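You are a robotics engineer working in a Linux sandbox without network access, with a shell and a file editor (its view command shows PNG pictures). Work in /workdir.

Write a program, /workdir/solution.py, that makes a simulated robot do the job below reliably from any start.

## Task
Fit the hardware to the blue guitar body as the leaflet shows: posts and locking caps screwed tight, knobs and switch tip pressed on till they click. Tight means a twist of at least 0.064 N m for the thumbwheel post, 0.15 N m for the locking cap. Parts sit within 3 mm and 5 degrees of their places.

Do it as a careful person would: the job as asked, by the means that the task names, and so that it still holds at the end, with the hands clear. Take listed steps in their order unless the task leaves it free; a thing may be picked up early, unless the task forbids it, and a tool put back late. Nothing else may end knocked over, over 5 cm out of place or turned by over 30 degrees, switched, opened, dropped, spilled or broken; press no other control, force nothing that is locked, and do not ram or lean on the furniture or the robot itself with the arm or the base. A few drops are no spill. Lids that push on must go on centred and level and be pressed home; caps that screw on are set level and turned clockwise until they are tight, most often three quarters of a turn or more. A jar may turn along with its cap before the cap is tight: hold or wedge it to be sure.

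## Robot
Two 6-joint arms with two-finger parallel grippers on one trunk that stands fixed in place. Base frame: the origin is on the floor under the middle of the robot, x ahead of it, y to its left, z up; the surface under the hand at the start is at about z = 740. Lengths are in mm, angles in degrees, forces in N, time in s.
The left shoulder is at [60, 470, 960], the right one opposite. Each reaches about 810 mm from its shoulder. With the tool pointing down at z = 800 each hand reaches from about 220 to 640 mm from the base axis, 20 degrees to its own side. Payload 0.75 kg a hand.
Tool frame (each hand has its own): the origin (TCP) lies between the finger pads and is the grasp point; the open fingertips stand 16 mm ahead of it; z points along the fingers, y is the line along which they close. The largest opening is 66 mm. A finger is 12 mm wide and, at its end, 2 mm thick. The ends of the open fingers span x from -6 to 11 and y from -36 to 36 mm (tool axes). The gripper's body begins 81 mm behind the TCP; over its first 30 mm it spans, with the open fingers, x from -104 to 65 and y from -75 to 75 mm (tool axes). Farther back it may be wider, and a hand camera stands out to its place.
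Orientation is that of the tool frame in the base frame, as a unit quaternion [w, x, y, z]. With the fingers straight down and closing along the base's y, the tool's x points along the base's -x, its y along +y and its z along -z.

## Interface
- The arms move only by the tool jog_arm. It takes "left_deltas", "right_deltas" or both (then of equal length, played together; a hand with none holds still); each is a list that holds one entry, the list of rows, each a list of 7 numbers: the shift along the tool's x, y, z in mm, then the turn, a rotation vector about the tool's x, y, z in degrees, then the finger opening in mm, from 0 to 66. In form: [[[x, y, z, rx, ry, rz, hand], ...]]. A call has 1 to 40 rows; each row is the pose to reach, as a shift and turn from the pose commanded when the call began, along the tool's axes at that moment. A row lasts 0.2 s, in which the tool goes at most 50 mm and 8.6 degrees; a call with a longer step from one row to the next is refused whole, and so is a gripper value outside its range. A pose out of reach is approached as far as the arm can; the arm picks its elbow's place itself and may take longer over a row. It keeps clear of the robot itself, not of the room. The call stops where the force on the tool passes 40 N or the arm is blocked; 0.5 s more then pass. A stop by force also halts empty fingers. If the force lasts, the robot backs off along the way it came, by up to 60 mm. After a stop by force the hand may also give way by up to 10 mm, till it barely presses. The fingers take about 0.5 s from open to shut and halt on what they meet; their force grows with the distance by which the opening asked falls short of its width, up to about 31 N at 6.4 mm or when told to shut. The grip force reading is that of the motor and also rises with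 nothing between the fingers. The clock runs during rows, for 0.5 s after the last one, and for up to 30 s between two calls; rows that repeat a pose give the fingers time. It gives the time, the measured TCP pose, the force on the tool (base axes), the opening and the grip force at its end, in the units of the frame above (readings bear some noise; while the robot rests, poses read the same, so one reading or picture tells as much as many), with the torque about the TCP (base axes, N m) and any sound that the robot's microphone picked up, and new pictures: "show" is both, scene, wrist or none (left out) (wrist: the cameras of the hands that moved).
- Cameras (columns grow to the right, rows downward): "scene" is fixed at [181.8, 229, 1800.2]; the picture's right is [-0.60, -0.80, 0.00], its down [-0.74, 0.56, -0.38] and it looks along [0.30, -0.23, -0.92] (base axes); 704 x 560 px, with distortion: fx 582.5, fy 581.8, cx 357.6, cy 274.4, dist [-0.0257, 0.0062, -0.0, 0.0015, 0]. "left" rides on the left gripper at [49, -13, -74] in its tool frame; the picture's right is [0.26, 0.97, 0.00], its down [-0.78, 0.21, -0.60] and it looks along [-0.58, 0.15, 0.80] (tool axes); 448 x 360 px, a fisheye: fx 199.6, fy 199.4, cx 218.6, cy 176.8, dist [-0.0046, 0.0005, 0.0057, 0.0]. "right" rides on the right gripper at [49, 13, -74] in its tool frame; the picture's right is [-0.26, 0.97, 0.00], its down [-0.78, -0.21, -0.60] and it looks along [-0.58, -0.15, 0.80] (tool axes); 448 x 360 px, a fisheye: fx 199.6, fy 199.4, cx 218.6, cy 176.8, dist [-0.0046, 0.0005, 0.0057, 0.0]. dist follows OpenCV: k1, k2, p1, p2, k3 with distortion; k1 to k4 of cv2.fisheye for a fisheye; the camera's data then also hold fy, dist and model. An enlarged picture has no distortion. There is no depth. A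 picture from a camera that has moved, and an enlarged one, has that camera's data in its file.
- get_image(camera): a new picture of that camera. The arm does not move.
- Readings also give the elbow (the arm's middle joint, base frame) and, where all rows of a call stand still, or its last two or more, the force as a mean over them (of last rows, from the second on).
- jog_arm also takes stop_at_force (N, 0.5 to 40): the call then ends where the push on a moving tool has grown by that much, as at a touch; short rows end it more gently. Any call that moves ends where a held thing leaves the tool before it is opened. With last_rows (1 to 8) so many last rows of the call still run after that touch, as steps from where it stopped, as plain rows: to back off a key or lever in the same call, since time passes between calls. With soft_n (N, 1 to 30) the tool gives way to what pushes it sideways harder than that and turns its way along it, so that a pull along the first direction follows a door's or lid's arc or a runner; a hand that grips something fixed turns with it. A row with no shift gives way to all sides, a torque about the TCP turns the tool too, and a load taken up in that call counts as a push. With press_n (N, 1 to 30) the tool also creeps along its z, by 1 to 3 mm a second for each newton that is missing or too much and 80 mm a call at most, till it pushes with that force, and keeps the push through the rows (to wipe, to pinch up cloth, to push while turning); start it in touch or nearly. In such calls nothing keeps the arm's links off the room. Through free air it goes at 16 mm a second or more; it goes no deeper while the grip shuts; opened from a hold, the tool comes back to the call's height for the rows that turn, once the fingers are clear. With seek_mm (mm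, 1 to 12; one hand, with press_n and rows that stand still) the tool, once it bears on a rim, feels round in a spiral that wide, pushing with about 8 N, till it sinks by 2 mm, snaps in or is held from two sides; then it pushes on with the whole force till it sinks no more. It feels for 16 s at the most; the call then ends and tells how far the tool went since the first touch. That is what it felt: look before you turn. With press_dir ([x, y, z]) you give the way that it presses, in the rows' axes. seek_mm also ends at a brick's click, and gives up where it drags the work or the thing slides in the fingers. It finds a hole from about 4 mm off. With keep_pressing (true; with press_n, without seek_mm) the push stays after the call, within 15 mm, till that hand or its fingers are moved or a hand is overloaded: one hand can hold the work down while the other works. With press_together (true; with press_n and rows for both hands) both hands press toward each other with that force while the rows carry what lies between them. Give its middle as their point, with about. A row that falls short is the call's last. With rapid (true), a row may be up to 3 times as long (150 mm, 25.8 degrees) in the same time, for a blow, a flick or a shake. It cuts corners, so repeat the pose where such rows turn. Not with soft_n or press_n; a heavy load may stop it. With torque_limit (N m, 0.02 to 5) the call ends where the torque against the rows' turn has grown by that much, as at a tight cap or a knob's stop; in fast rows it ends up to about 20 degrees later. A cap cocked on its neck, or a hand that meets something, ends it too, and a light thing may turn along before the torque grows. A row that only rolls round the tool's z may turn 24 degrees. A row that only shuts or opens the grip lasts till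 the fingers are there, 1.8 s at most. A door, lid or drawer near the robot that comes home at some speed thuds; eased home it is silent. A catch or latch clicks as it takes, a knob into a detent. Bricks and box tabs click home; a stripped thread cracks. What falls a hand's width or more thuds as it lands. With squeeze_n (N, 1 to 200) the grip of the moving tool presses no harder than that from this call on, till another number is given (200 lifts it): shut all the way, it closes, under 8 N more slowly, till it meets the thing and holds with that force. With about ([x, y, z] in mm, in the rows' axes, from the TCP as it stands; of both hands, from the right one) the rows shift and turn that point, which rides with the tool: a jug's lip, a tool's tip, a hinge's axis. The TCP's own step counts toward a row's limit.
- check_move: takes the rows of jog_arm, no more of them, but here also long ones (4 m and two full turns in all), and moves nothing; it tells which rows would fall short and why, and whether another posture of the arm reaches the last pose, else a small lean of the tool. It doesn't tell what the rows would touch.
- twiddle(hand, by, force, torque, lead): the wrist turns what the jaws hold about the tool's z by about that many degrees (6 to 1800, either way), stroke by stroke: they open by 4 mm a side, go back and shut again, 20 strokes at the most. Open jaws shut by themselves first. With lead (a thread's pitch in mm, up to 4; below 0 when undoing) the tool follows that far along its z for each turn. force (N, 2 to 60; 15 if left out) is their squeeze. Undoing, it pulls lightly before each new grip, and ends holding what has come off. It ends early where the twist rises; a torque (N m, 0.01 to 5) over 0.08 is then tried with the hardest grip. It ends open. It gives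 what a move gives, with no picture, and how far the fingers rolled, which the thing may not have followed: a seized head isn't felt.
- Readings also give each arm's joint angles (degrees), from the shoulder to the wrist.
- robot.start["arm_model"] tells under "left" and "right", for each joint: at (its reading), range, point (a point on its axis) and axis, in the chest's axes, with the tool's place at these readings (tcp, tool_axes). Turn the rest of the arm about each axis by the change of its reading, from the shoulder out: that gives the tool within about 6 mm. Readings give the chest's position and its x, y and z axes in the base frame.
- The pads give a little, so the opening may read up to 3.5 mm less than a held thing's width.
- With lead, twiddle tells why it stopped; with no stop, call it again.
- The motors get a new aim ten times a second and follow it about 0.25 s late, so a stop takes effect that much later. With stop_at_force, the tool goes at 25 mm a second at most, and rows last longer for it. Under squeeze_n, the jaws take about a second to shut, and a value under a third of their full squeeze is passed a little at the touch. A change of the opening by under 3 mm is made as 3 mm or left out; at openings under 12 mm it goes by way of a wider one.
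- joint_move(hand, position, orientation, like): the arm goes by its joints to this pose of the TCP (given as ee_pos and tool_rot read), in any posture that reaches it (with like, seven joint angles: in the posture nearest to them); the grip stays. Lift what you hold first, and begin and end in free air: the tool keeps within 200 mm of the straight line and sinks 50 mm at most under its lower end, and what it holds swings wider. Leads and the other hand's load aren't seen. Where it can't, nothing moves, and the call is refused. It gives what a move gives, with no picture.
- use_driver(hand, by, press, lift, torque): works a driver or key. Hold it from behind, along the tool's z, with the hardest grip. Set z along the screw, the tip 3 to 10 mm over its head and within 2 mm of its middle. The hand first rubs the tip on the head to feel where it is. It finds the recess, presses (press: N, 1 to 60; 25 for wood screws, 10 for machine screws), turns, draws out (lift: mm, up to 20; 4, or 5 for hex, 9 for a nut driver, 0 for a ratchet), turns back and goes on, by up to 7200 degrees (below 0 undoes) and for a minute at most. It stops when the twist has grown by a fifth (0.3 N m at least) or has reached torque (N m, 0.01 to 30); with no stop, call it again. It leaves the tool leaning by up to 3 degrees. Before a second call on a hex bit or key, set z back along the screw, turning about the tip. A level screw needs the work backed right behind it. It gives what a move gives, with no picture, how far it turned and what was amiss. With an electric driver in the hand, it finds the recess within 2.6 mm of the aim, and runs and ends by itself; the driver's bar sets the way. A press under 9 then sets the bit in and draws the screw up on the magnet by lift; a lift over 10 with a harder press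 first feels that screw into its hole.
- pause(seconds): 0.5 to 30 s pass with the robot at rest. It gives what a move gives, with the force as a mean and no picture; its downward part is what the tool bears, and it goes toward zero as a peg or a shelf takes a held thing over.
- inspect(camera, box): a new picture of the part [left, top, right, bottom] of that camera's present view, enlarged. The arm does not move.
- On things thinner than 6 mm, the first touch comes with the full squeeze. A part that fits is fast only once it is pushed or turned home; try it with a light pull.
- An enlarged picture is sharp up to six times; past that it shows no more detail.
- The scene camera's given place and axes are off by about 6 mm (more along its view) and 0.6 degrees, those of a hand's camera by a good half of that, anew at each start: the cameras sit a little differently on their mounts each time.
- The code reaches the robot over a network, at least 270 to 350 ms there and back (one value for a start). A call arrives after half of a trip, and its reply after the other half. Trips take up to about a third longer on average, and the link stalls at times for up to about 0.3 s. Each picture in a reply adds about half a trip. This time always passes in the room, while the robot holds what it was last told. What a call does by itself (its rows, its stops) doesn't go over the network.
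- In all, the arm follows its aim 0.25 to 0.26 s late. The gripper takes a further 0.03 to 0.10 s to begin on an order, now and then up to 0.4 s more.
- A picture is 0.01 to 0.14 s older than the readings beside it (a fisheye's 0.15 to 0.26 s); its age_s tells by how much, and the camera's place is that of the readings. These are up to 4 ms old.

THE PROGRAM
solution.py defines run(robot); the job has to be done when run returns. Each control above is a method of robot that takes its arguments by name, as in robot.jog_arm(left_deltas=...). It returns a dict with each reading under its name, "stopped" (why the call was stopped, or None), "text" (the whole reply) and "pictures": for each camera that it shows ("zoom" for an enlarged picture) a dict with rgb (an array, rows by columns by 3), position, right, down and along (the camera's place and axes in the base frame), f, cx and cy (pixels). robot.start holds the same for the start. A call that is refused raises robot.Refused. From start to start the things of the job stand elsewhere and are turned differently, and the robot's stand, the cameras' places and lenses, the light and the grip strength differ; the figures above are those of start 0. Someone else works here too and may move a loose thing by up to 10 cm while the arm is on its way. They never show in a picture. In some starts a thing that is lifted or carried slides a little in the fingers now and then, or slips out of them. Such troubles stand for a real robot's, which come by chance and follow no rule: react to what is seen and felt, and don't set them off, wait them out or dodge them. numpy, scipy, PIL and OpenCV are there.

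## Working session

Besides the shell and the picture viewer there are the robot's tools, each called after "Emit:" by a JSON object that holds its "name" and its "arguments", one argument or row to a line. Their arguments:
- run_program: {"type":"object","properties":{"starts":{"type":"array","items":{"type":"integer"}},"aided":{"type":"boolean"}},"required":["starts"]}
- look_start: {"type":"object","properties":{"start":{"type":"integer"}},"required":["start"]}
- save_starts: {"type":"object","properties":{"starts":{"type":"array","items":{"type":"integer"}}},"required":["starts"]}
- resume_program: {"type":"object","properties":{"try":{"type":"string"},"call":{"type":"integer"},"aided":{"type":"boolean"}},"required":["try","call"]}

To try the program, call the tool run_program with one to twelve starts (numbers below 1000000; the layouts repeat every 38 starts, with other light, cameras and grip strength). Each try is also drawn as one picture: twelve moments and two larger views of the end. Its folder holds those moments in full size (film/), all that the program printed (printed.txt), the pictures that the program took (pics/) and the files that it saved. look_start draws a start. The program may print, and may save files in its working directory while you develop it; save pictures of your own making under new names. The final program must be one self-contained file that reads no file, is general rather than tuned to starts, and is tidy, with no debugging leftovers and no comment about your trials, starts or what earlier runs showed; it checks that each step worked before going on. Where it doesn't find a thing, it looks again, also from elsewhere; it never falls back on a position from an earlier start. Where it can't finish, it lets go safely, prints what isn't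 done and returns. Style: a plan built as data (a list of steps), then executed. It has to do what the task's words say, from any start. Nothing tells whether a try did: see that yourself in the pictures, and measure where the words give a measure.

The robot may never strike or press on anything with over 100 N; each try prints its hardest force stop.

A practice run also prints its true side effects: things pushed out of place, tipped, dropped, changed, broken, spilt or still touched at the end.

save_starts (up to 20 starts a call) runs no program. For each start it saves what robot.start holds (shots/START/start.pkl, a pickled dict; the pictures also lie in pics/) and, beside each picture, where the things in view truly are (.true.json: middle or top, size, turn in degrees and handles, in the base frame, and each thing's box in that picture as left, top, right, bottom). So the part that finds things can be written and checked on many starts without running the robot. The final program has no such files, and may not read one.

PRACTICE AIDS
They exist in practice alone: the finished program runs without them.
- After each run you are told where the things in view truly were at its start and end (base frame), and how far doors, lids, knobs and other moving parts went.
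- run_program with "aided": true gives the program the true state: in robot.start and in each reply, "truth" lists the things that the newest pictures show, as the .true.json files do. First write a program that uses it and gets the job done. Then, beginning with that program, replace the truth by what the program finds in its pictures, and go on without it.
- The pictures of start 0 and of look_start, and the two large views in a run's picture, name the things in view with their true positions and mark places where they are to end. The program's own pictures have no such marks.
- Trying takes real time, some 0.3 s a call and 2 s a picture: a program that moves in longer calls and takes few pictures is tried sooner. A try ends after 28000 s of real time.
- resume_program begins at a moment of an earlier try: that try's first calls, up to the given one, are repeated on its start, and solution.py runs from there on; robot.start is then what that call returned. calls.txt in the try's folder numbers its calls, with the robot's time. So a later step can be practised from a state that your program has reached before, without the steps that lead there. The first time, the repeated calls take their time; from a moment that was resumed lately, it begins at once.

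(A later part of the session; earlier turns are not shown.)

```bash
cd /workdir && ls && wc -l s/*.py exp/*.py && cat s/a_geometry.py s/b_shapes.py
```

```text
all.pkl
bm.pkl
bm.py
bn.pkl
bn.py
build.py
cal.pkl
cal2.pkl
close.pkl
d.py
dev.py
ed.py
exp
g1.py
g10.py
g11.py
g12.py
g13.py
g14.py
g15.py
g16.py
g17.py
g18.py
g19.py
g2.py
g20.py
g21.py
g3.py
g4.py
g5.py
g6.py
g7.py
g8.py
g9.py
h1.py
h2.py
h3.py
h4.py
h5.py
h6.py
h7.py
h8.py
lg.py
mkdata.py
off.py
offs.pkl
outline.txt
outline0.npy
outline1.npy
outline2.npy
pics
rp.py
runs
s
sh.py
shots
solution.py
src
st.py
start0
t1.py
t2.py
t3.py
v1.py
v2.py
v3.py
v4.py
v5.py
v6.py
v7.py
views.pkl
    96 s/a_geometry.py
    93 s/b_shapes.py
   117 s/c_catalogue.py
   138 s/d_view.py
   120 s/e_bench.py
   214 s/e_find.py
   126 s/f_kinematics.py
   224 s/g_hand.py
    63 s/h_bench.py
   180 s/i_plan.py
   159 s/j_look.py
   205 s/k_work.py
    40 exp/base.py
    37 exp/e1.py
    25 exp/e2.py
    74 exp/e3.py
    27 exp/e4.py
    78 exp/e5.py
    78 exp/rec.py
    30 exp/x1.py
  2124 total
"""Fits the hardware to the guitar body.

All poses are 4 x 4 matrices in the guitar's frame: the origin is the middle of the
bridge pickup's cavity on the body's top, z points up and the neck lies toward -y.
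Lengths are in mm, angles in degrees.
"""
import functools
import itertools
from collections import namedtuple

import cv2
import numpy as np
from scipy.optimize import least_squares
from scipy.spatial import ConvexHull
from scipy.spatial.transform import Rotation


class Trouble(Exception):
    """A step did not work out."""


# ------------------------------------------------------------------ geometry

X, Y, Z = np.eye(3)
norm = np.linalg.norm


def unit(v):
    return np.asarray(v, float) / (norm(v, axis=-1, keepdims=True) + 1e-12)


def turn(vector):
    """The rotation matrix of a rotation vector."""
    return cv2.Rodrigues(np.radians(np.asarray(vector, float)))[0]


def turn_of(matrix):
    """The rotation vector of a rotation or pose matrix."""
    return Rotation.from_matrix(matrix[:3, :3]).as_rotvec(degrees=True)


def pose(place=(0, 0, 0), rotation=np.eye(3)):
    matrix = np.eye(4)
    matrix[:3, :3], matrix[:3, 3] = rotation, place
    return matrix


def inverse(matrix):
    return pose(-matrix[:3, :3].T @ matrix[:3, 3], matrix[:3, :3].T)


def apply(matrix, points):
    return np.asarray(points, float) @ matrix[:3, :3].T + matrix[:3, 3]


def moved(matrix, change):
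    """A pose shifted by change[:3] and turned about its own origin by change[3:]."""
    return pose(matrix[:3, 3] + change[:3], turn(change[3:]) @ matrix[:3, :3])


def moved_about(matrix, point, change):
    """A pose turned about a point by change[3:], and shifted by change[:3]."""
    return moved(pose(point), change) @ pose(-point) @ matrix


def change_to(goal, matrix):
    """The change that moves a pose to the goal."""
    return np.r_[goal[:3, 3] - matrix[:3, 3], turn_of(goal[:3, :3] @ matrix[:3, :3].T)]


def raised(matrix, height):
    return pose(Z * height) @ matrix


def spread_about(pivot, place, deviations):
    """The covariance of a pose that may shift along, and turn about, the axes of a pivot."""
    lever = np.kron(np.eye(2), pivot[:3, :3])
    lever[:3, 3:] = np.radians(np.cross(pivot[:3, :3].T, place[:3, 3] - pivot[:3, 3])).T
    return lever @ np.diag(np.square(deviations)) @ lever.T


def ball(point, radius):
    return point + radius * np.vstack([np.eye(3), -np.eye(3)])


def ramp(values, start, end):
    return np.clip((values - start) / (end - start), 0, 1)


def angle_between(a, b):
    return np.degrees(np.arccos(np.clip(unit(a) @ unit(b), -1, 1)))


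def bearing(vector):
    return np.degrees(np.arctan2(vector[1], vector[0]))


# -------------------------------------------------------------------- shapes

def circle(radius, z, at=(0, 0), sides=32):
    angles = np.arange(sides) * 2 * np.pi / sides
    return np.c_[at[0] + radius * np.cos(angles), at[1] + radius * np.sin(angles), np.full(sides, float(z))]


def oblong(half_x, half_y, z, at=(0, 0), radius=0.0):
    """The outline of a level rectangle with rounded corners."""
    arc = np.radians(np.linspace(0, 90, 6 if radius else 1))
    points = [(sx * (half_x - radius) + radius * np.cos(a + k * np.pi / 2),
               sy * (half_y - radius) + radius * np.sin(a + k * np.pi / 2))
              for k, (sx, sy) in enumerate(((1, 1), (-1, 1), (-1, -1), (1, -1))) for a in arc]
    return np.c_[np.add(points, at), np.full(len(points), float(z))]


def lathe(*profile, at=(0, 0), sides=32):
    """A round solid, from pairs of radius and height."""
    return np.vstack([circle(radius, z, at, sides) for radius, z in profile])


def block(half_x, half_y, bottom, top, at=(0, 0), radius=0.0):
    return np.vstack([oblong(half_x, half_y, z, at, radius) for z in (bottom, top)])


class Shape:
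    """Convex solids, and closed outlines that face the way their points wind."""

    def __init__(self, solids, outlines=(), spacing=1.0):
        self.solids, self.outlines, self.planes, edges = [], outlines, [], []
        for points in solids:
            hull = ConvexHull(points)
            self.solids.append(points[hull.vertices])
            self.planes.append(np.unique(hull.equations.round(5) + 0.0, axis=0))
            normals = hull.equations[:, :3]
            for face, (corners, neighbours) in enumerate(zip(hull.simplices, hull.neighbors)):
                edges += [(*points[np.delete(corners, k)], normals[face], normals[other])
                          for k, other in enumerate(neighbours)
                          if other > face and normals[face] @ normals[other] < 0.99999]
        for points in outlines:
            following = np.roll(points, -1, axis=0)
            facing = unit(np.cross(points, following).sum(axis=0))
            edges += [(a, b, facing, facing) for a, b in zip(points, following)]
        samples = []
        for a, b, left, right in edges:
            count = int(norm(b - a) / spacing + 0.999)
            samples += [(a + (b - a) * (k + 0.5) / count, (b - a) / count, left, right) for k in range(count)]
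        self.points, self.steps, self.left, self.right = np.array(samples).transpose(1, 0, 2)
        self.sharp = (self.left * self.right).sum(axis=1) < np.cos(np.radians(35))
        self.sharp |= (self.left == self.right).all(axis=1)
        self.radius = norm(self.points, axis=1).max()

    def hides(self, points, eye, margin=-0.15):
        """Which of the points the solids, grown by the margin, hide from the eye."""
        hidden = np.zeros(len(points), bool)
        for planes in self.planes:
            outside = points @ planes[:, :3].T + planes[:, 3] - margin
            rate = (eye - points) @ planes[:, :3].T
            crossing = -outside / np.where(abs(rate) < 1e-9, 1e-9, rate)
            enter = np.where(rate < 0, crossing, 0).max(axis=1)
            leave = np.where(rate >= 0, crossing, 1).min(axis=1)
            hidden |= np.maximum(enter, 0) < np.minimum(leave, 1)
        return hidden

    def cast(self, eye, rays):
        """For each ray from the eye, the solid that it meets first (-1 for none) and the normal there."""
        nearest, solids, normals = np.full(len(rays), np.inf), np.full(len(rays), -1), np.zeros_like(rays)
        for number, planes in enumerate(self.planes):
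            rate = planes[:, :3] @ rays.T + 1e-12
            crossing = -(planes[:, :3] @ eye + planes[:, 3])[:, None] / rate
            entries, leave = np.where(rate < 0, crossing, 0), np.where(rate < 0, np.inf, crossing).min(axis=0)
            hit = np.flatnonzero(entries.max(axis=0) < np.minimum(leave, nearest))
            nearest[hit], solids[hit] = entries[:, hit].max(axis=0), number
            normals[hit] = planes[entries[:, hit].argmax(axis=0), :3]
        return solids, normals

    def visible_edges(self, eye):
        """The edge samples seen from the eye, and whether each lies on a silhouette."""
        sight = eye - self.points
        left, right = (sight * self.left).sum(axis=1) > 0, (sight * self.right).sum(axis=1) > 0
        seen = np.flatnonzero((left != right) | (self.sharp & left & right))
        if len(self.planes) > 1 or self.sharp.all():
            seen = seen[~self.hides(self.points[seen], eye)]
        return seen, (left != right)[seen]



def joined(*groups, spacing=1.0):
    """One shape made of copies of others. Each group is a shape, a height and its places."""
    copies = [(shape, (*at, z)) for shape, z, places in groups for at in places]
    return Shape([solid + shift for shape, shift in copies for solid in shape.solids],
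                 [outline + shift for shape, shift in copies for outline in shape.outlines], spacing)
```

```bash
cd /workdir && cat s/c_catalogue.py s/d_view.py
```

```text
# ----------------------------------------------------------------- catalogue

OUTLINE = np.array([
    (98.7, 177.8), (89.1, 183.2), (74.9, 189.2), (63.2, 192.7), (50.5, 195.3), (39.2, 196.8), (22.7, 197.6),
    (6.3, 197.1), (-4.2, 196.2), (-26.3, 192.0), (-66.3, 180.8), (-97.8, 173.1), (-105.5, 170.5), (-113.7, 166.3),
    (-121.0, 160.9), (-127.0, 154.7), (-133.2, 145.9), (-138.6, 133.8), (-142.1, 121.3), (-144.7, 109.4),
    (-146.6, 90.9), (-146.0, 73.8), (-144.9, 65.8), (-142.0, 51.5), (-136.0, 33.6), (-126.9, 16.0), (-112.5, -3.2),
    (-105.5, -14.8), (-99.8, -27.6), (-96.3, -40.2), (-95.3, -47.5), (-94.9, -56.9), (-96.1, -69.3), (-99.5, -81.8),
    (-108.5, -105.4), (-110.2, -113.8), (-111.6, -124.9), (-111.4, -137.4), (-109.4, -148.8), (-105.6, -157.3),
    (-100.6, -161.8), (-96.7, -163.1), (-91.1, -163.2), (-86.4, -162.0), (-81.3, -159.7), (-76.7, -156.2),
    (-72.5, -152.2), (-63.5, -138.5), (-59.0, -133.2), (-53.9, -130.4), (-48.6, -130.8), (-45.7, -132.5),
    (-41.6, -136.2), (-39.2, -139.7), (-36.8, -144.4), (-34.2, -155.7), (-33.8, -170.5), (-33.1, -177.7),
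    (-31.1, -183.6), (-27.8, -189.7), (-26.7, -183.3), (-27.1, -129.0), (-26.2, -125.4), (-24.2, -124.4),
    (-21.5, -124.2), (24.0, -124.2), (26.5, -125.5), (27.6, -128.0), (27.5, -180.8), (27.2, -185.8), (30.4, -186.8),
    (32.0, -184.6), (34.4, -179.9), (36.5, -164.8), (37.6, -161.1), (40.5, -158.4), (43.9, -158.1), (47.1, -159.3),
    (50.4, -160.9), (55.5, -166.9), (57.4, -170.8), (59.9, -177.1), (64.2, -195.8), (67.6, -201.7), (72.0, -206.2),
    (75.6, -207.9), (79.2, -208.9), (84.0, -209.0), (89.4, -208.0), (93.8, -206.0), (96.9, -203.8), (99.9, -200.7),
    (103.4, -196.5), (108.3, -184.2), (111.7, -169.1), (113.5, -151.7), (113.6, -133.3), (112.2, -116.4),
    (109.1, -98.9), (105.7, -86.9), (99.5, -69.7), (97.0, -60.1), (95.6, -48.7), (95.9, -37.9), (99.3, -24.5),
    (104.4, -12.7), (113.5, 2.2), (127.2, 20.8), (133.2, 32.2), (136.9, 41.0), (141.0, 53.4), (143.8, 65.3),
    (145.5, 77.7), (146.0, 92.3), (144.6, 106.5), (142.1, 118.7), (138.4, 130.7), (133.4, 142.4), (127.1, 152.7),
    (117.8, 163.4), (107.6, 172.0),])
MAT, TABLE = -44.0, -53.0
CAVITIES = [(0, 0), (0, -88)]
BUSHINGS = [(43, 44), (-43, 44)]
STUDS = [(43, 92), (-43, 92)]
POTS = [(-92, 18), (-108, 72), (-92, 128)]
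SWITCH = (78, -144)
POCKETS = (np.arange(6) - 2.5) * 10.5

BODY = Shape([], [np.c_[OUTLINE, np.zeros(len(OUTLINE))]] + [oblong(35.5, 19.5, 0, at) for at in CAVITIES], 4)
NECK_POCKET = block(28, 33, MAT, -16, (0, -157))
MAT_BOARD = block(169, 429, TABLE, MAT, (0, -4))
RACKS = [block(9, 84, MAT, -39.6, (-125, 321)), block(6, 40, MAT, -30, (-14.8, -283.6)),
         lathe((1.5, MAT), (1.5, -35.5), at=(-134.5, -257), sides=8)]
BUSHING = Shape([], [circle(6.5, 0.15), circle(2.7, 0.15)], 0.7)
STUD = Shape([lathe((7, 0), (7, 2)), lathe((2.8, 2), (2.8, 21.8), (2.2, 22.6))])
POT = Shape([lathe((2.9, 2.8), (2.9, 14.6), (2.2, 15.4))], spacing=0.7)
LEVER = Shape([lathe((16, 0), (16, 0.8)), lathe((1.7, 4), (1.7, 15))])
CAVITY = Shape([], [oblong(35.5, 19.5, 0)], 2)
LANDMARKS = joined((BODY, 0, [(0, 0)]), (BUSHING, 0, BUSHINGS), (STUD, 0, STUDS), (POT, 0, POTS), (LEVER, 0, [SWITCH]),
                   spacing=3)


GOLD, LIGHT, DARK, CHROME, PART = range(5)      # colour classes; PART is any of them


class Kind:
    """A sort of part. Its origin is the middle of its underside, and x runs along it.

    paint: its colour, or pairs of a colour and a coarse convex piece.
    rests: the turns from upright in which it may be set down; odd_rests: others in which it may be found.
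    grips: for each way to pinch it, the closing axis, the width, the faces' half length and heights,
        and how far off its middle they lie.
    """

    def __init__(self, name, solids, paint, rests, grips, outlines=(), odd_rests=()):
        self.name, self.grips = name, grips
        self.colours, self.pieces = zip(*paint) if isinstance(paint, list) else ((paint,) * len(solids), solids)
        self.corners = np.vstack(self.pieces)
        self.middle = Z * self.corners[:, 2].max() / 2
        self.radius = norm(self.corners - self.middle, axis=1).max()
        self.round = grips[0][2] == 0
        self.shape = Shape(solids, outlines, max(self.radius / 20, 0.5))
        self.screen = Shape(self.pieces, spacing=100)
        self.steady_rests = [turn(rest) for rest in rests]
        self.rests = self.steady_rests + [turn(rest) for rest in odd_rests]

    def resting(self, rest, heading, at, level):
        """Its pose when it lies on a level with its middle over a point."""
        rotation = turn(Z * heading) @ rest
        return pose(np.r_[at[:2] - (rotation @ self.middle)[:2], level - (self.corners @ rotation[2]).min()], rotation)

    def headings(self, rest, step):
        """The headings, a step apart, at which it looks different."""
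        standing = abs(rest[2, 2]) > 0.99
        return [0] if standing and self.round else np.arange(0, 180 if standing else 360, step)


def pickup(name, colour):
    bobbins = [block(35, 9.45, 23.3, 26.1, (0, y), 9.44) for y in (9.45, -9.45)]
    poles = [circle(2.35, 26.9, ((k - 2.5) * 10.1, y), 12) for k in range(6) for y in (9.45, -9.45)]
    body = block(34.2, 18.9, 0.9, 23.3, radius=7)
    return Kind(name, [block(35, 19, 0, 0.9), body, *bobbins],
                [(DARK, block(34.2, 18.9, 0, 23.3, radius=7)), (colour, block(35, 18.9, 23.3, 26.1, radius=9.4))],
                [0 * Y], [(Y, 38, 25, 14, 26, 0)], poles)


RING_BARS = [block(4.7, 23.5, 0, 7, (x, 0)) for x in (40.3, -40.3)] + [block(45, 2, 0, 7, (0, y)) for y in (21.5, -21.5)]
POST_PROFILE = [((1.7, 0), (2.3, 0.8), (2.3, 9.8)), ((11, 9.8), (11, 15.4)), ((2, 15.4), (2, 26.2), (1.1, 27.2))]

BLACK_PICKUP, CREAM_PICKUP = pickup('black pickup', DARK), pickup('cream pickup', LIGHT)
RING = Kind('pickup ring', [block(45, 23.5, 0, 7, radius=3)], [(LIGHT, bar) for bar in RING_BARS],
            [0 * Y], [(Y, 47, 40, 0, 7, 0), (X, 9.4, 15, 0, 7, 40.3)], [oblong(35.6, 19.55, 7)])
POST = Kind('thumbwheel post', [lathe(*profile) for profile in POST_PROFILE],
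            [(CHROME, lathe((radius, low), (radius, high), sides=sides))
             for radius, low, high, sides in ((2.3, 0, 9.8, 8), (11, 9.8, 15.4, 20), (2, 15.4, 27.2, 8))],
            [90 * Y, 47 * Y], [(Y, 22, 0, 9.8, 15.4, 0)], odd_rests=[131 * Y])
BRIDGE = Kind('bridge', [block(51, 7.9, 0, 5.7, radius=6.9), block(34.5, 8, 5.7, 11.8, radius=1)], CHROME,
              [0 * Y], [(Y, 16, 33, 0, 12, 0)],
              [oblong(4.25, 3.4, 11.8, (x, 0)) for x in POCKETS] + [circle(2.5, 5.7, (x, 0), 16) for x in (43, -43)])
SADDLE = Kind('saddle', [np.vstack([block(3.95, 3.2, 0, 11.3), oblong(3.85, 0.65, 13.9)])], GOLD,
              [0 * Y, 90 * X, 90 * Y], [(Y, 6.4, 4, 3, 11.3, 0), (X, 8, 3, 3, 12, 0)])
TAILPIECE = Kind('tailpiece', [block(53, 8.8, 0, 12.8, radius=7.9)], CHROME,
                 [0 * Y], [(Y, 17.6, 42, 0, 12, 0)], [circle(3.9, 12.8, (x, 0), 16) for x in (43, -43)])
CAP = Kind('locking cap', [lathe((10.1, 0), (10.1, 10.6), (9, 11.9))], [(GOLD, lathe((10.1, 0), (10.1, 11.9), sides=20))],
           [0 * Y, 90 * Y], [(Y, 20, 0, 0, 10.5, 0)], [circle(3.3, 0, sides=16)[::-1]], odd_rests=[180 * Y])
KNOB = Kind('knob', [lathe((12.4, 0), (11.9, 15.5), (10.5, 17))],
            [(DARK, lathe((12.4, 0), (11.7, 16.8), sides=20)), (CHROME, lathe((8.1, 16.8), (8.1, 17), sides=12))],
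            [0 * Y, 88 * Y], [(Y, 24.4, 0, 0, 15, 0)], [circle(8.1, 17.05), circle(4.2, 0, sides=16)[::-1]],
            odd_rests=[180 * Y])
TIP = Kind('switch tip', [lathe((4.1, 0), (5.05, 13.3), (4.1, 17.9))],
           [(GOLD, lathe((4.1, 0), (5.05, 13.3), (4.1, 17.9), sides=12))],
           [86 * Y, 0 * Y], [(Y, 10, 0, 5, 15, 0)], [circle(2.75, 0, sides=16)[::-1]], odd_rests=[180 * Y])
KINDS = [BLACK_PICKUP, CREAM_PICKUP, RING, POST, BRIDGE, SADDLE, TAILPIECE, CAP, KNOB, TIP]

# -------------------------------------------------------------------- vision

Fit = namedtuple('Fit', 'pose score information seen')
Edges = namedtuple('Edges', 'points pixels normals slopes weights outward')


def shrunk(picture, factor):
    """An enlarged picture at a coarser scale."""
    size = 4 * round(len(picture['rgb']) * min(factor, 1) / 4)
    factor = size / len(picture['rgb'])
    return {**picture, 'rgb': cv2.resize(picture['rgb'], (size, size), interpolation=cv2.INTER_AREA), 'f': picture['f'] * factor,
            'cx': (picture['cx'] + 0.5) * factor - 0.5, 'cy': (picture['cy'] + 0.5) * factor - 0.5}


class View:
    """A picture, the pose of its camera, and the shapes that stand in the way."""

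    def __init__(self, picture, camera, screens=(), tint=0.0):
        self.rgb, self.camera, self.screens, self.tint = picture['rgb'], camera, list(screens), tint
        self.focal = np.array([picture['f'], picture.get('fy', picture['f'])])
        self.centre = np.array([picture['cx'], picture['cy']])
        self.fisheye = picture.get('model') == 'fisheye'
        self.bend = np.r_[picture['dist'][::-1], 1] if self.fisheye else None
        self.size = np.array(self.rgb.shape[1::-1])
        self.use(self.rgb)

    def use(self, image):
        """Take the edges from this image."""
        image = cv2.GaussianBlur(np.atleast_3d(image).astype(np.float32), (0, 0), 0.8)
        self.slope = [cv2.Sobel(image, cv2.CV_32F, *axis, scale=1 / 8) for axis in ((1, 0), (0, 1))]
        self.grain = 1.5 + 3 * np.median(norm(np.dstack(self.slope), axis=2))

    @property
    def eye(self):
        return self.camera[:3, 3]

    def project(self, points):
        local = apply(inverse(self.camera), points)
        side, ahead = local[..., :2], local[..., 2:]
        if self.fisheye:
            angle = np.arctan2(norm(side, axis=-1, keepdims=True), ahead)
            return unit(side) * angle * np.polyval(self.bend, angle ** 2) * self.focal + self.centre
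        return side / np.maximum(ahead, 1e-3) * self.focal + self.centre

    def rays(self, pixels):
        side = (np.asarray(pixels, float) - self.centre) / self.focal
        ahead = np.ones_like(side[..., :1])
        if self.fisheye:
            angle = spread = norm(side, axis=-1, keepdims=True)
            for _ in range(4):
                angle = spread / np.polyval(self.bend, angle ** 2)
            side, ahead = unit(side) * np.sin(angle), np.cos(angle)
        return unit(np.concatenate([side, ahead], axis=-1)) @ self.camera[:3, :3].T

    def on_level(self, pixels, z):
        rays = self.rays(pixels)
        return self.eye + rays * (z - self.eye[2]) / np.minimum(rays[..., 2:], -1e-3)

    def sample(self, image, points):
        """The values of an image of this view at the points."""
        columns, rows = np.clip(self.project(points) + 0.5, 0, self.size - 1).astype(int).T
        return image[rows, columns]

    def shows(self, points, border=3):
        """Which of the points lie in the picture with nothing in front of them."""
        pixels = self.project(points)
        shown = ((pixels > border) & (pixels < self.size - 1 - border)).all(axis=1)
        if self.fisheye:
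            shown &= norm(pixels - self.centre, axis=1) < 1.05 * self.focal[0]
        for shape, place, margin in self.screens:
            back = inverse(place)
            shown[shown] = ~shape.hides(apply(back, points[shown]), apply(back, self.eye), margin)
        return shown

    def edges_of(self, shape, place):
        """Where the shape's edges would lie in the picture, and how they move with it."""
        seen, silhouette = shape.visible_edges(apply(inverse(place), self.eye))
        points = apply(place, shape.points[seen])
        shown = self.shows(points)
        seen, points = seen[shown], points[shown]
        pixels, *shifted = self.project(points + 0.01 * np.eye(4, 3, -1)[:, None])
        rates = np.stack(shifted - pixels, axis=-1) / 0.01
        steps = np.einsum('nij,nj->ni', rates, shape.steps[seen] @ place[:3, :3].T)
        normals = unit(steps[:, ::-1] * [1, -1])
        slopes = np.einsum('ni,nij->nj', normals, rates)
        outward = np.sign((slopes * ((shape.left + shape.right)[seen] @ place[:3, :3].T)).sum(axis=1))
        return Edges(points, pixels, normals, slopes, np.minimum(norm(steps, axis=1) / 4, 1),
                     outward * silhouette[shown])

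    def edges_near(self, edges, reach):
        """The offsets and strengths of the picture's edges across each expected one."""
        offsets = np.arange(-np.ceil(reach) - 1, np.ceil(reach) + 2)
        where = (edges.pixels[:, None] + offsets[:, None] * edges.normals[:, None]).astype(np.float32)
        dx, dy = (np.atleast_3d(cv2.remap(slope, where, None, cv2.INTER_LINEAR)) for slope in self.slope)
        nx, ny = edges.normals.T[:, :, None, None]
        across, along = norm(dx * nx + dy * ny, axis=2), norm(dx * ny - dy * nx, axis=2)
        before, here, after = across[:, :-2], across[:, 1:-1], across[:, 2:]
        peak = (here > before) & (here >= after)
        clean = (np.maximum(here - along[:, 1:-1], 0) / self.grain) ** 2
        shift = 0.5 * (before - after) / np.minimum(before - 2 * here + after, -1e-6)
        return offsets[1:-1] + shift * peak, peak * clean / (1 + clean)


def fit(views, shape, start, spread, reach, expected=None):
    """The pose near the start at which the shape's edges match the pictures best.

    spread: the standard deviations (or covariance) of the pose about the expected one.
    reach: how many pixels off the edges may be at the start.
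    """
    expected = start if expected is None else expected
    prior = np.eye(7) / 0.4 ** 2        # the seventh unknown: how far blur widens the silhouette
    prior[:6, :6] = np.linalg.inv(np.diag(np.square(spread)) if np.ndim(spread) == 1 else spread)
    place, bloom = start, 0.0
    while True:
        reach = max(reach, 3)
        sampled = [(view, view.edges_of(shape, place)) for view in views]
        sampled = [(edges, *view.edges_near(edges, reach)) for view, edges in sampled if len(edges.points)]
        if not sampled:
            return Fit(place, 0.0, np.zeros((6, 6)), 0.0)
        edges = Edges(*map(np.concatenate, zip(*[sample[0] for sample in sampled])))
        offsets, strengths = (np.vstack([sample[k] for sample in sampled]) for k in (1, 2))
        rates = np.c_[edges.slopes, np.radians(np.cross(edges.points - place[:3, 3], edges.slopes)), edges.outward]
        pull = prior @ np.r_[change_to(expected, place), 0]
        change = np.r_[np.zeros(6), bloom]
        for width in np.geomspace(reach / 2.2, reach / 4.5, 5):
            match = strengths * np.exp(-0.5 * ((offsets - (rates @ change)[:, None]) / width) ** 2)
            share = match / (match.sum(axis=1, keepdims=True) + 0.15) * edges.weights[:, None] / width ** 2
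            information = rates.T @ (rates * share.sum(axis=1, keepdims=True))
            change = np.linalg.solve(information + prior, rates.T @ (share * offsets).sum(axis=1) + pull)
        place, bloom = moved(place, change[:6]), change[6]
        if reach == 3:
            break
        reach /= 1.7
    match = strengths * np.exp(-0.5 * (offsets - (rates @ change)[:, None]) ** 2)
    information = information[:6, :6] - np.outer(*[information[6, :6]] * 2) / (information + prior)[6, 6]
    return Fit(place, np.average(match.max(axis=1), weights=edges.weights), information, edges.weights.sum())
```

```bash
cd /workdir && cat s/e_bench.py s/e_find.py
```

```text
# --------------------------------------------------------------------- bench

class Relief:
    """Heights over the bench, on a grid of millimetres."""

    CORNER, SIZE = np.array([-380, -620]), (860, 1240)

    def __init__(self, heights):
        self.heights = np.array(np.broadcast_to(heights, self.SIZE), np.float32)

    def add(self, points, top=None, convex=True):
        """Raise the cells under a solid to its top."""
        cells = np.round(points[:, 1::-1] - self.CORNER[::-1]).astype(np.int32)
        low, high = np.maximum(cells.min(axis=0), 0), np.maximum(cells.max(axis=0) + 1, 0)
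        patch = self.heights[low[1]:high[1], low[0]:high[0]]
        if patch.size:
            mask = np.zeros(patch.shape, np.uint8)
            cv2.fillPoly(mask, [(cv2.convexHull(cells) if convex else cells) - low], 1)
            np.maximum(patch, points[:, 2].max() if top is None else top, out=patch, where=mask > 0)

    def at(self, points):
        cells = (np.asarray(points)[..., :2] - self.CORNER + 0.5).astype(np.intp)
        return self.heights[cells[..., 0].clip(0, self.SIZE[0] - 1), cells[..., 1].clip(0, self.SIZE[1] - 1)]

    def widened(self, margin):
        return Relief(cv2.dilate(self.heights, cv2.getStructuringElement(cv2.MORPH_ELLIPSE, (2 * margin + 1,) * 2)))


GROUND = Relief(TABLE)
for solid in [MAT_BOARD, NECK_POCKET] + RACKS:
    GROUND.add(solid)
GROUND.add(OUTLINE, 0, convex=False)
BODY_AREA = Relief(np.where(GROUND.heights > -20, 0, TABLE)).widened(3)
BODY_FACE = Relief(np.where(GROUND.heights == 0, 0, 1))
for at in CAVITIES:
    BODY_FACE.add(oblong(35.5, 19.5, 1, at))
BODY_FACE = BODY_FACE.widened(3)
SCATTER = 1.5 * np.array([X, -X, Y, -Y])
TABLE_TOP = oblong(275, 560, TABLE, (55, -10))
LEAFLET = np.array([(x, y, TABLE + z) for x, z in ((0, 0), (145, 260), (170, 0)) for y in (-212, 212)])
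LEAFLET_SHAPE = Shape([LEAFLET], spacing=100)
FITTINGS = ([lathe((7, 0), (7, 2), at=at, sides=12) for at in BUSHINGS + STUDS + POTS]
            + [lathe((3, 0), (3, 22.6), at=at, sides=8) for at in STUDS]
            + [lathe((3, 0), (3, 15.4), at=at, sides=8) for at in POTS]
            + [lathe((16, 0), (16, 1), at=SWITCH), lathe((7, 0), (7, 4), at=SWITCH), lathe((2, 0), (2, 15), at=SWITCH)])


def colour_classes(rgb, tint):
    """How far each pixel belongs to each colour class. The mat and the table share one tint."""
    red, green, blue = cv2.split(cv2.GaussianBlur(rgb.astype(np.float32), (0, 0), 0.8) + 10)
    cool = np.log(blue / red) - tint - 0.1 * ramp(red, 160, 265)
    grey = ramp(cool, 0.08, 0.24) * ramp(np.log(blue / red), 0.45, 0.25)
    yellow = ramp(cool, -0.05, -0.2) * ramp(np.log(blue / green), -0.35, -0.6) * ramp(red, 55, 80)
    pale = ramp(np.log(green * green / red / blue), 0.25, 0.33) * ramp(green, 120, 150)
    glare = 0.7 * ramp(green, 225, 245) * ramp(blue, 185, 205)
    gold = np.maximum.reduce([ramp(cool, -0.25, -0.45) * ramp(red, 55, 80), yellow, pale, glare])
    dark = np.maximum(grey * ramp(green, 160, 125), ramp(np.maximum(red, blue), 60, 45))
    classes = [gold, grey * ramp(green, 115, 150), dark, grey * ramp(green, 35, 80), np.maximum(gold, grey)]
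    return np.dstack(classes).astype(np.float32)


def tint_of(views):
    """The ratio of blue to red in which a camera shows the mat."""
    points = np.mgrid[-160:160:8, -420:420:8, MAT:MAT + 1].reshape(3, -1).T
    points = points[GROUND.widened(30).at(points) == MAT]
    colours = np.vstack([view.sample(view.rgb, points[view.shows(points)]) for view in views]) + 10.0
    return np.median(np.log(colours[:, 2] / colours[:, 0]))


def best_match(scores, spots, weights, headings):
    """The pose at which a pattern of weighted spots collects most from scores(points) on the table."""
    step, half = 3, 250
    cells = np.mgrid[-half:half, -half:half].transpose(1, 2, 0) * step
    image = scores(cells).astype(np.float32)
    reach = int(norm(spots, axis=1).max() / step) + 1
    results = []
    for heading in headings:
        pattern = np.zeros((2 * reach + 1,) * 2, np.float32)
        np.add.at(pattern, tuple((np.round(spots @ turn(Z * heading)[:2, :2].T / step).astype(int) + reach).T), weights)
        _, score, _, (column, row) = cv2.minMaxLoc(cv2.filter2D(image, -1, pattern, borderType=cv2.BORDER_CONSTANT))
        results.append((score / abs(weights).sum(), heading, *cells[row, column]))
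    score, heading, x, y = max(results)
    return pose((x, y, 0), turn(Z * heading)), score


def find_body(view):
    """The rough pose of the blue body in a picture, and how well it matches."""
    def scores(cells):
        points = np.c_[cells.reshape(-1, 2), np.zeros(cells.size // 2)]
        colours = view.sample(view.rgb, points)
        return ((2 * blueness(colours) - 1) * (colours.max(axis=1) > 70) * view.shows(points)).reshape(cells.shape[:2])
    spots = np.mgrid[-150:150:3, -210:210:3].reshape(2, -1).T
    spots = spots[GROUND.at(spots) == 0]
    return best_match(scores, spots, np.ones(len(spots)), range(-12, 13, 4))


def blueness(rgb):
    rgb = rgb.astype(np.float32)
    return np.clip((rgb[..., 2] - rgb[..., 0] - 8) / (rgb[..., 2] + 20) * 5, 0, 1)


def find_leaflet(views):
    """The leaflet's pose: where the bare table ends behind the mat."""
    def scores(cells):
        points = np.c_[cells.reshape(-1, 2), np.full(cells.size // 2, TABLE)]
        behind = np.flatnonzero((points[:, 0] > 172) & (points[:, 0] < 420) & (abs(points[:, 1]) < 420))
        bare, paper = np.zeros((2, len(points)))
        for view in views:
            shown = behind[view.shows(points[behind]) & (GROUND.at(view.on_level(view.project(points[behind]), 0)) < 0)]
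            red, green, blue = view.sample(view.rgb, points[shown]).T + 10.0
            cool = np.log(blue / red) - view.tint
            bare[shown] += (abs(cool - 0.05) < 0.15) & (green > 100)
            paper[shown] += (cool > 0.25) & (green > 100)
        return np.where(bare > 0.3 * paper, -1, np.sign(paper)).reshape(cells.shape[:2])
    spots = np.mgrid[-18:60:3, -234:235:3].reshape(2, -1).T
    inside = (spots[:, 0] >= 0) & (abs(spots[:, 1]) <= 210)
    rim = (spots[:, 0] < 18) | (abs(spots[:, 1]) > 186)
    return best_match(scores, spots[rim], np.where(inside, 1.0, -1.0)[rim], np.arange(-21, 22, 1.5))


# ------------------------------------------------------------- finding parts

Found = namedtuple('Found', 'kind pose score level')      # level: whether it lies squarely on level ground
UNSEEN = 0.35       # what a hidden pixel counts for as any colour


def middle_of(part):
    return apply(part.pose, part.kind.middle)


def outline_in(view, points):
    """The outline of a convex solid in a picture, cut off behind the camera."""
    points = points[(points - view.eye) @ view.camera[:3, 2] > 5]
    return cv2.convexHull(np.clip(view.project(points), -1e4, 1e4).astype(np.int32)) if len(points) else None


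def classify(view, known=()):
    """Give a view its colour classes, and mark the pixels where a loose part could show."""
    view.classes = colour_classes(view.rgb, view.tint)
    pixels = np.mgrid[:view.size[1]:4, :view.size[0]:4][::-1].reshape(2, -1).T + 1.5
    points = view.on_level(pixels, TABLE)
    free = (abs(points[:, :2] - TABLE_TOP[:, :2].mean(axis=0)) < np.ptp(TABLE_TOP[:, :2], axis=0) / 2).all(axis=1)
    free[free] = view.shows(points[free], -5)
    on_body = np.array([BODY_AREA.at(view.on_level(pixels, z)) == 0 for z in np.linspace(MAT, 0, 6)])
    top = view.on_level(pixels, 0)
    free &= ~on_body.any(axis=0)
    free[on_body[-1]] = view.shows(top[on_body[-1]], -5) & (BODY_FACE.at(top[on_body[-1]]) == 0)
    view.free = cv2.resize(free.reshape(view.size[::-1] // 4).astype(np.uint8), tuple(view.size), interpolation=0)
    hide(view, known)


def hide(view, solids, margin=2):
    """Mark the pixels that known solids explain."""
    for points in solids:
        outline = outline_in(view, points)
        if outline is not None:
            cv2.fillConvexPoly(view.free, outline, 0)
            cv2.polylines(view.free, [outline], True, 0, int(2 * margin * scale_at(view, points.mean(axis=0))) + 1)


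def scale_at(view, point):
    """Pixels to the millimetre."""
    sight = point - view.eye
    return view.focal[0] / (norm(sight) if view.fisheye else max(sight @ view.camera[:3, 2], norm(sight) / 3))


class Window:
    """A square of a view's colour classes around a point, as seen face on."""

    def __init__(self, view, centre, half, cell):
        self.eye, self.centre, self.cell, self.half = view.eye, centre, cell, int(half / cell) + 1
        self.ahead = unit(centre - view.eye)
        right = unit(np.cross(self.ahead, view.camera[:3, 1]))
        self.axes = np.array([right, np.cross(self.ahead, right)])
        where = view.project(self.points(self.half)).astype(np.float32)
        blur = max(cell * scale_at(view, centre) / 2, 0.3)
        free = cv2.remap(view.free.astype(np.float32), where, None, cv2.INTER_LINEAR)
        self.classes = [cv2.remap(cv2.GaussianBlur(layer, (0, 0), blur), where, None, cv2.INTER_LINEAR) * free
                        + UNSEEN * (1 - free) for layer in cv2.split(view.classes)]

    def points(self, half):
        return self.centre + np.mgrid[-half:half + 1, -half:half + 1][::-1].transpose(1, 2, 0) * self.cell @ self.axes

    def scores(self, kind, place, half):
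        """For each shift of a part, how well its colours show on it and no part shows around it.

        Where chrome mirrors the bench it looks like the bench, so it does not count there.
        """
        rays = unit(self.points(half) - self.eye).reshape(-1, 3)
        pieces, normals = kind.screen.cast(apply(inverse(place), self.eye), rays @ place[:3, :3])
        normals = normals @ place[:3, :3].T
        mirrored = rays[:, 2] - 2 * (rays * normals).sum(axis=1) * normals[:, 2] < 0.1
        paint = np.take([*kind.colours, -1], pieces)
        paint = np.where(mirrored & (paint == CHROME), -2, paint).reshape(2 * half + 1, -1)
        paint[(paint == -1) & (cv2.dilate((paint != -1).astype(np.uint8), np.ones((5, 5))) > 0)] = PART
        areas = {colour: (paint == colour).sum() + 1 for colour in (*kind.colours, PART)}
        total = sum(np.sqrt(areas[colour]) for colour in set(kind.colours))
        return sum(cv2.matchTemplate(self.classes[colour], (paint == colour).astype(np.float32), cv2.TM_CCORR)
                   / (-area if colour == PART else np.sqrt(area) * total) for colour, area in areas.items())

    def best(self, kind, place, half):
        """The best score of a part, and its pose for that, shifted on the level."""
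        _, score, _, cells = cv2.minMaxLoc(self.scores(kind, place, half))
        shift = (np.array(cells) + half - self.half) * self.cell @ self.axes
        return score, pose(shift - self.ahead * shift[2] / self.ahead[2]) @ place


def colour_score(kind, place, view):
    """How well a view's colours bear out a part at this pose, from 0 to 1."""
    window = Window(view, apply(place, kind.middle), 1.2 * kind.radius, kind.radius / 24)
    return window.scores(kind, place, window.half)[0, 0]


def levels_under(kind, place):
    """The lowest and highest ground near a part, and the ground under its middle."""
    heights = GROUND.at(apply(place, kind.shape.points * [1.05, 1.05, 1]) + SCATTER[:, None])
    return heights.min(), heights.max(), GROUND.at(apply(place, kind.middle))


def guesses(kind, view, pixel, reach, rests, count):
    """The resting poses near a line of sight whose silhouettes match the colours best."""
    level = next((z for z in (0, MAT) if GROUND.at(view.on_level(pixel, z + kind.middle[2])) >= z), TABLE)
    centre = view.on_level(pixel, level + kind.middle[2])
    cell = kind.radius / (24 if kind.radius > 30 else 14)
    half = int(kind.radius / cell) + 4
    window = Window(view, centre, (half + 1) * cell + reach, cell)
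    results = []
    for rest in rests:
        best = [window.best(kind, kind.resting(rest, heading, centre, level), half)
                for heading in kind.headings(rest, 6 if kind.radius > 30 else 15)]
        results += [this for last, this, following in zip(best[-1:] + best, best, best[1:] + best[:1])
                    if this[0] >= max(last[0], following[0])]
    results.sort(key=lambda result: -result[0])
    return [place for score, place in results[:count] if score > max(0.2, results[0][0] - 0.25)]


def slid(place, view, rise):
    """A pose moved along the line of sight until it is higher by the rise."""
    sight = place[:3, 3] - view.eye
    return pose(sight * rise / sight[2]) @ place


def rise_to_rest(kind, place):
    """How far a part has to rise so that it just touches the ground."""
    points = apply(place, kind.shape.points)
    return (GROUND.at(points) - points[:, 2]).max()


def tipped(kind, place):
    """The poses in which a part may lie that has tipped over a step near it."""
    middle, ring = apply(place, kind.middle), circle(kind.radius, 0)
    downhill = -unit(GROUND.at(middle + ring) @ ring)
    angles = [min(range(0, 50, 3), key=lambda angle: rise_to_rest(kind, moved_about(place, middle, np.r_[
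        downhill * shift, np.cross(Z, downhill) * angle]))) for shift in (0, 4)]
    angles = {angles[0], angles[1] if abs(angles[1] - angles[0]) > 9 else angles[0]} - {0}
    return [moved_about(place, middle, np.r_[0, 0, 0, np.cross(Z, downhill) * angle]) for angle in angles]


def refine(kind, guess, views):
    """The part as it lies near a guessed resting pose: squarely on one level, or tipped at a step."""
    def result(found, level):
        colours = np.mean([colour_score(kind, found.pose, view) for view in views])
        return Found(kind, found.pose, (found.score + colours) / 2 - 0.02 * (not level), level)

    reach = np.clip(0.15 * kind.radius * scale_at(views[0], guess[:3, 3]), 3, 12)
    low, high, under = levels_under(kind, guess)
    results = []
    for level in {low, high, under}:
        start = slid(guess, views[0], level - apply(guess, kind.corners)[:, 2].min())
        if level in levels_under(kind, start):
            found = fit(views, kind.shape, start, [4, 4, 0.3, 0.3, 0.3, 10], reach)
            results.append(result(found, len(set(levels_under(kind, found.pose))) == 1 or lies_flat(kind, found.pose)))
    for start in tipped(kind, guess) if high > low else []:
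        for spread in ([4, 4, 2, 8, 8, 10], [2, 2, 1, 4, 4, 5]):
            rise = np.clip(rise_to_rest(kind, start), *np.array([low, high]) - apply(start, kind.corners)[:, 2].min())
            start = (found := fit(views, kind.shape, slid(start, views[0], rise), spread, reach)).pose
        results.append(result(found, False))
    return max(results, key=lambda found: found.score, default=Found(kind, guess, 0, False))


def lies_flat(kind, place):
    """Whether a part that overhangs a step is borne by the level under its middle."""
    level = apply(place, kind.corners)[:, 2].min()
    return (abs(GROUND.at(apply(place, kind.middle) + 2 * SCATTER) - level) < 1).all() and \
        levels_under(kind, place)[1] < level + 1


def search(kind, views, pixel, reach, rests=None):
    """The best match for a kind of part around a pixel of the first view."""
    results = []
    for guess in guesses(kind, views[0], pixel, reach, rests or kind.rests, 4):
        corners = apply(guess, kind.corners[::4])
        others = [view for view in views[1:] if view.shows(corners).mean() > 0.8]
        others.sort(key=lambda view: -scale_at(view, guess[:3, 3]))
        results.append(refine(kind, guess, views[:1] + others[:2]))
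    return max(results, key=lambda found: found.score, default=Found(kind, np.eye(4), 0, False))


def patches(view):
    """The unexplained coloured patches of a view: their middle pixels, sizes, main colours and wholeness."""
    strong = ((view.classes[..., PART] > 0.55) & (view.free > 0)).astype(np.uint8)
    count, labels, boxes, _ = cv2.connectedComponentsWithStats(cv2.morphologyEx(strong, cv2.MORPH_CLOSE, np.ones((5, 5))))
    cut = set(labels[cv2.erode(view.free, np.ones((5, 5)), borderValue=0) == 0])
    for label in range(1, count):
        left, top, width, height, area = boxes[label]
        pixel = np.array([left + width / 2, top + height / 2])
        scale = scale_at(view, view.on_level(pixel, MAT))
        if area > max(14 * scale ** 2, 10):
            yield pixel, max(width, height) / scale, view.classes[labels == label].mean(axis=0), label not in cut


def find_parts(views, large):
    """The large or the small parts that explain the first view's patches. They are then marked as explained."""
    view, parts = views[0], []
    for pixel, size, colours, whole in sorted(patches(view), key=lambda patch: -patch[1]):
        for _ in range(3):
            kinds = [kind for kind in KINDS if (kind.radius > 30) == large and size > 0.7 * kind.radius
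                     and colours[list(kind.colours)].max() > 0.4 * colours[PART]]
            matches = [search(kind, views, pixel, max(size - kind.radius, kind.radius) / 2) for kind in kinds]
            best = max(matches, key=lambda found: found.score, default=None)
            if best is None or best.score < 0.45:
                break
            points = apply(best.pose, best.kind.shape.points)
            if view.shows(points).mean() < (0.6 if large and best.score > 0.6 else 0.85) or \
                    view.sample(view.free, points).mean() < 0.5:
                break
            parts.append(best)
            for other in views:
                hide(other, [apply(best.pose, piece) for piece in best.kind.pieces])
            if size < 2.6 * best.kind.radius:
                break
    return parts
```

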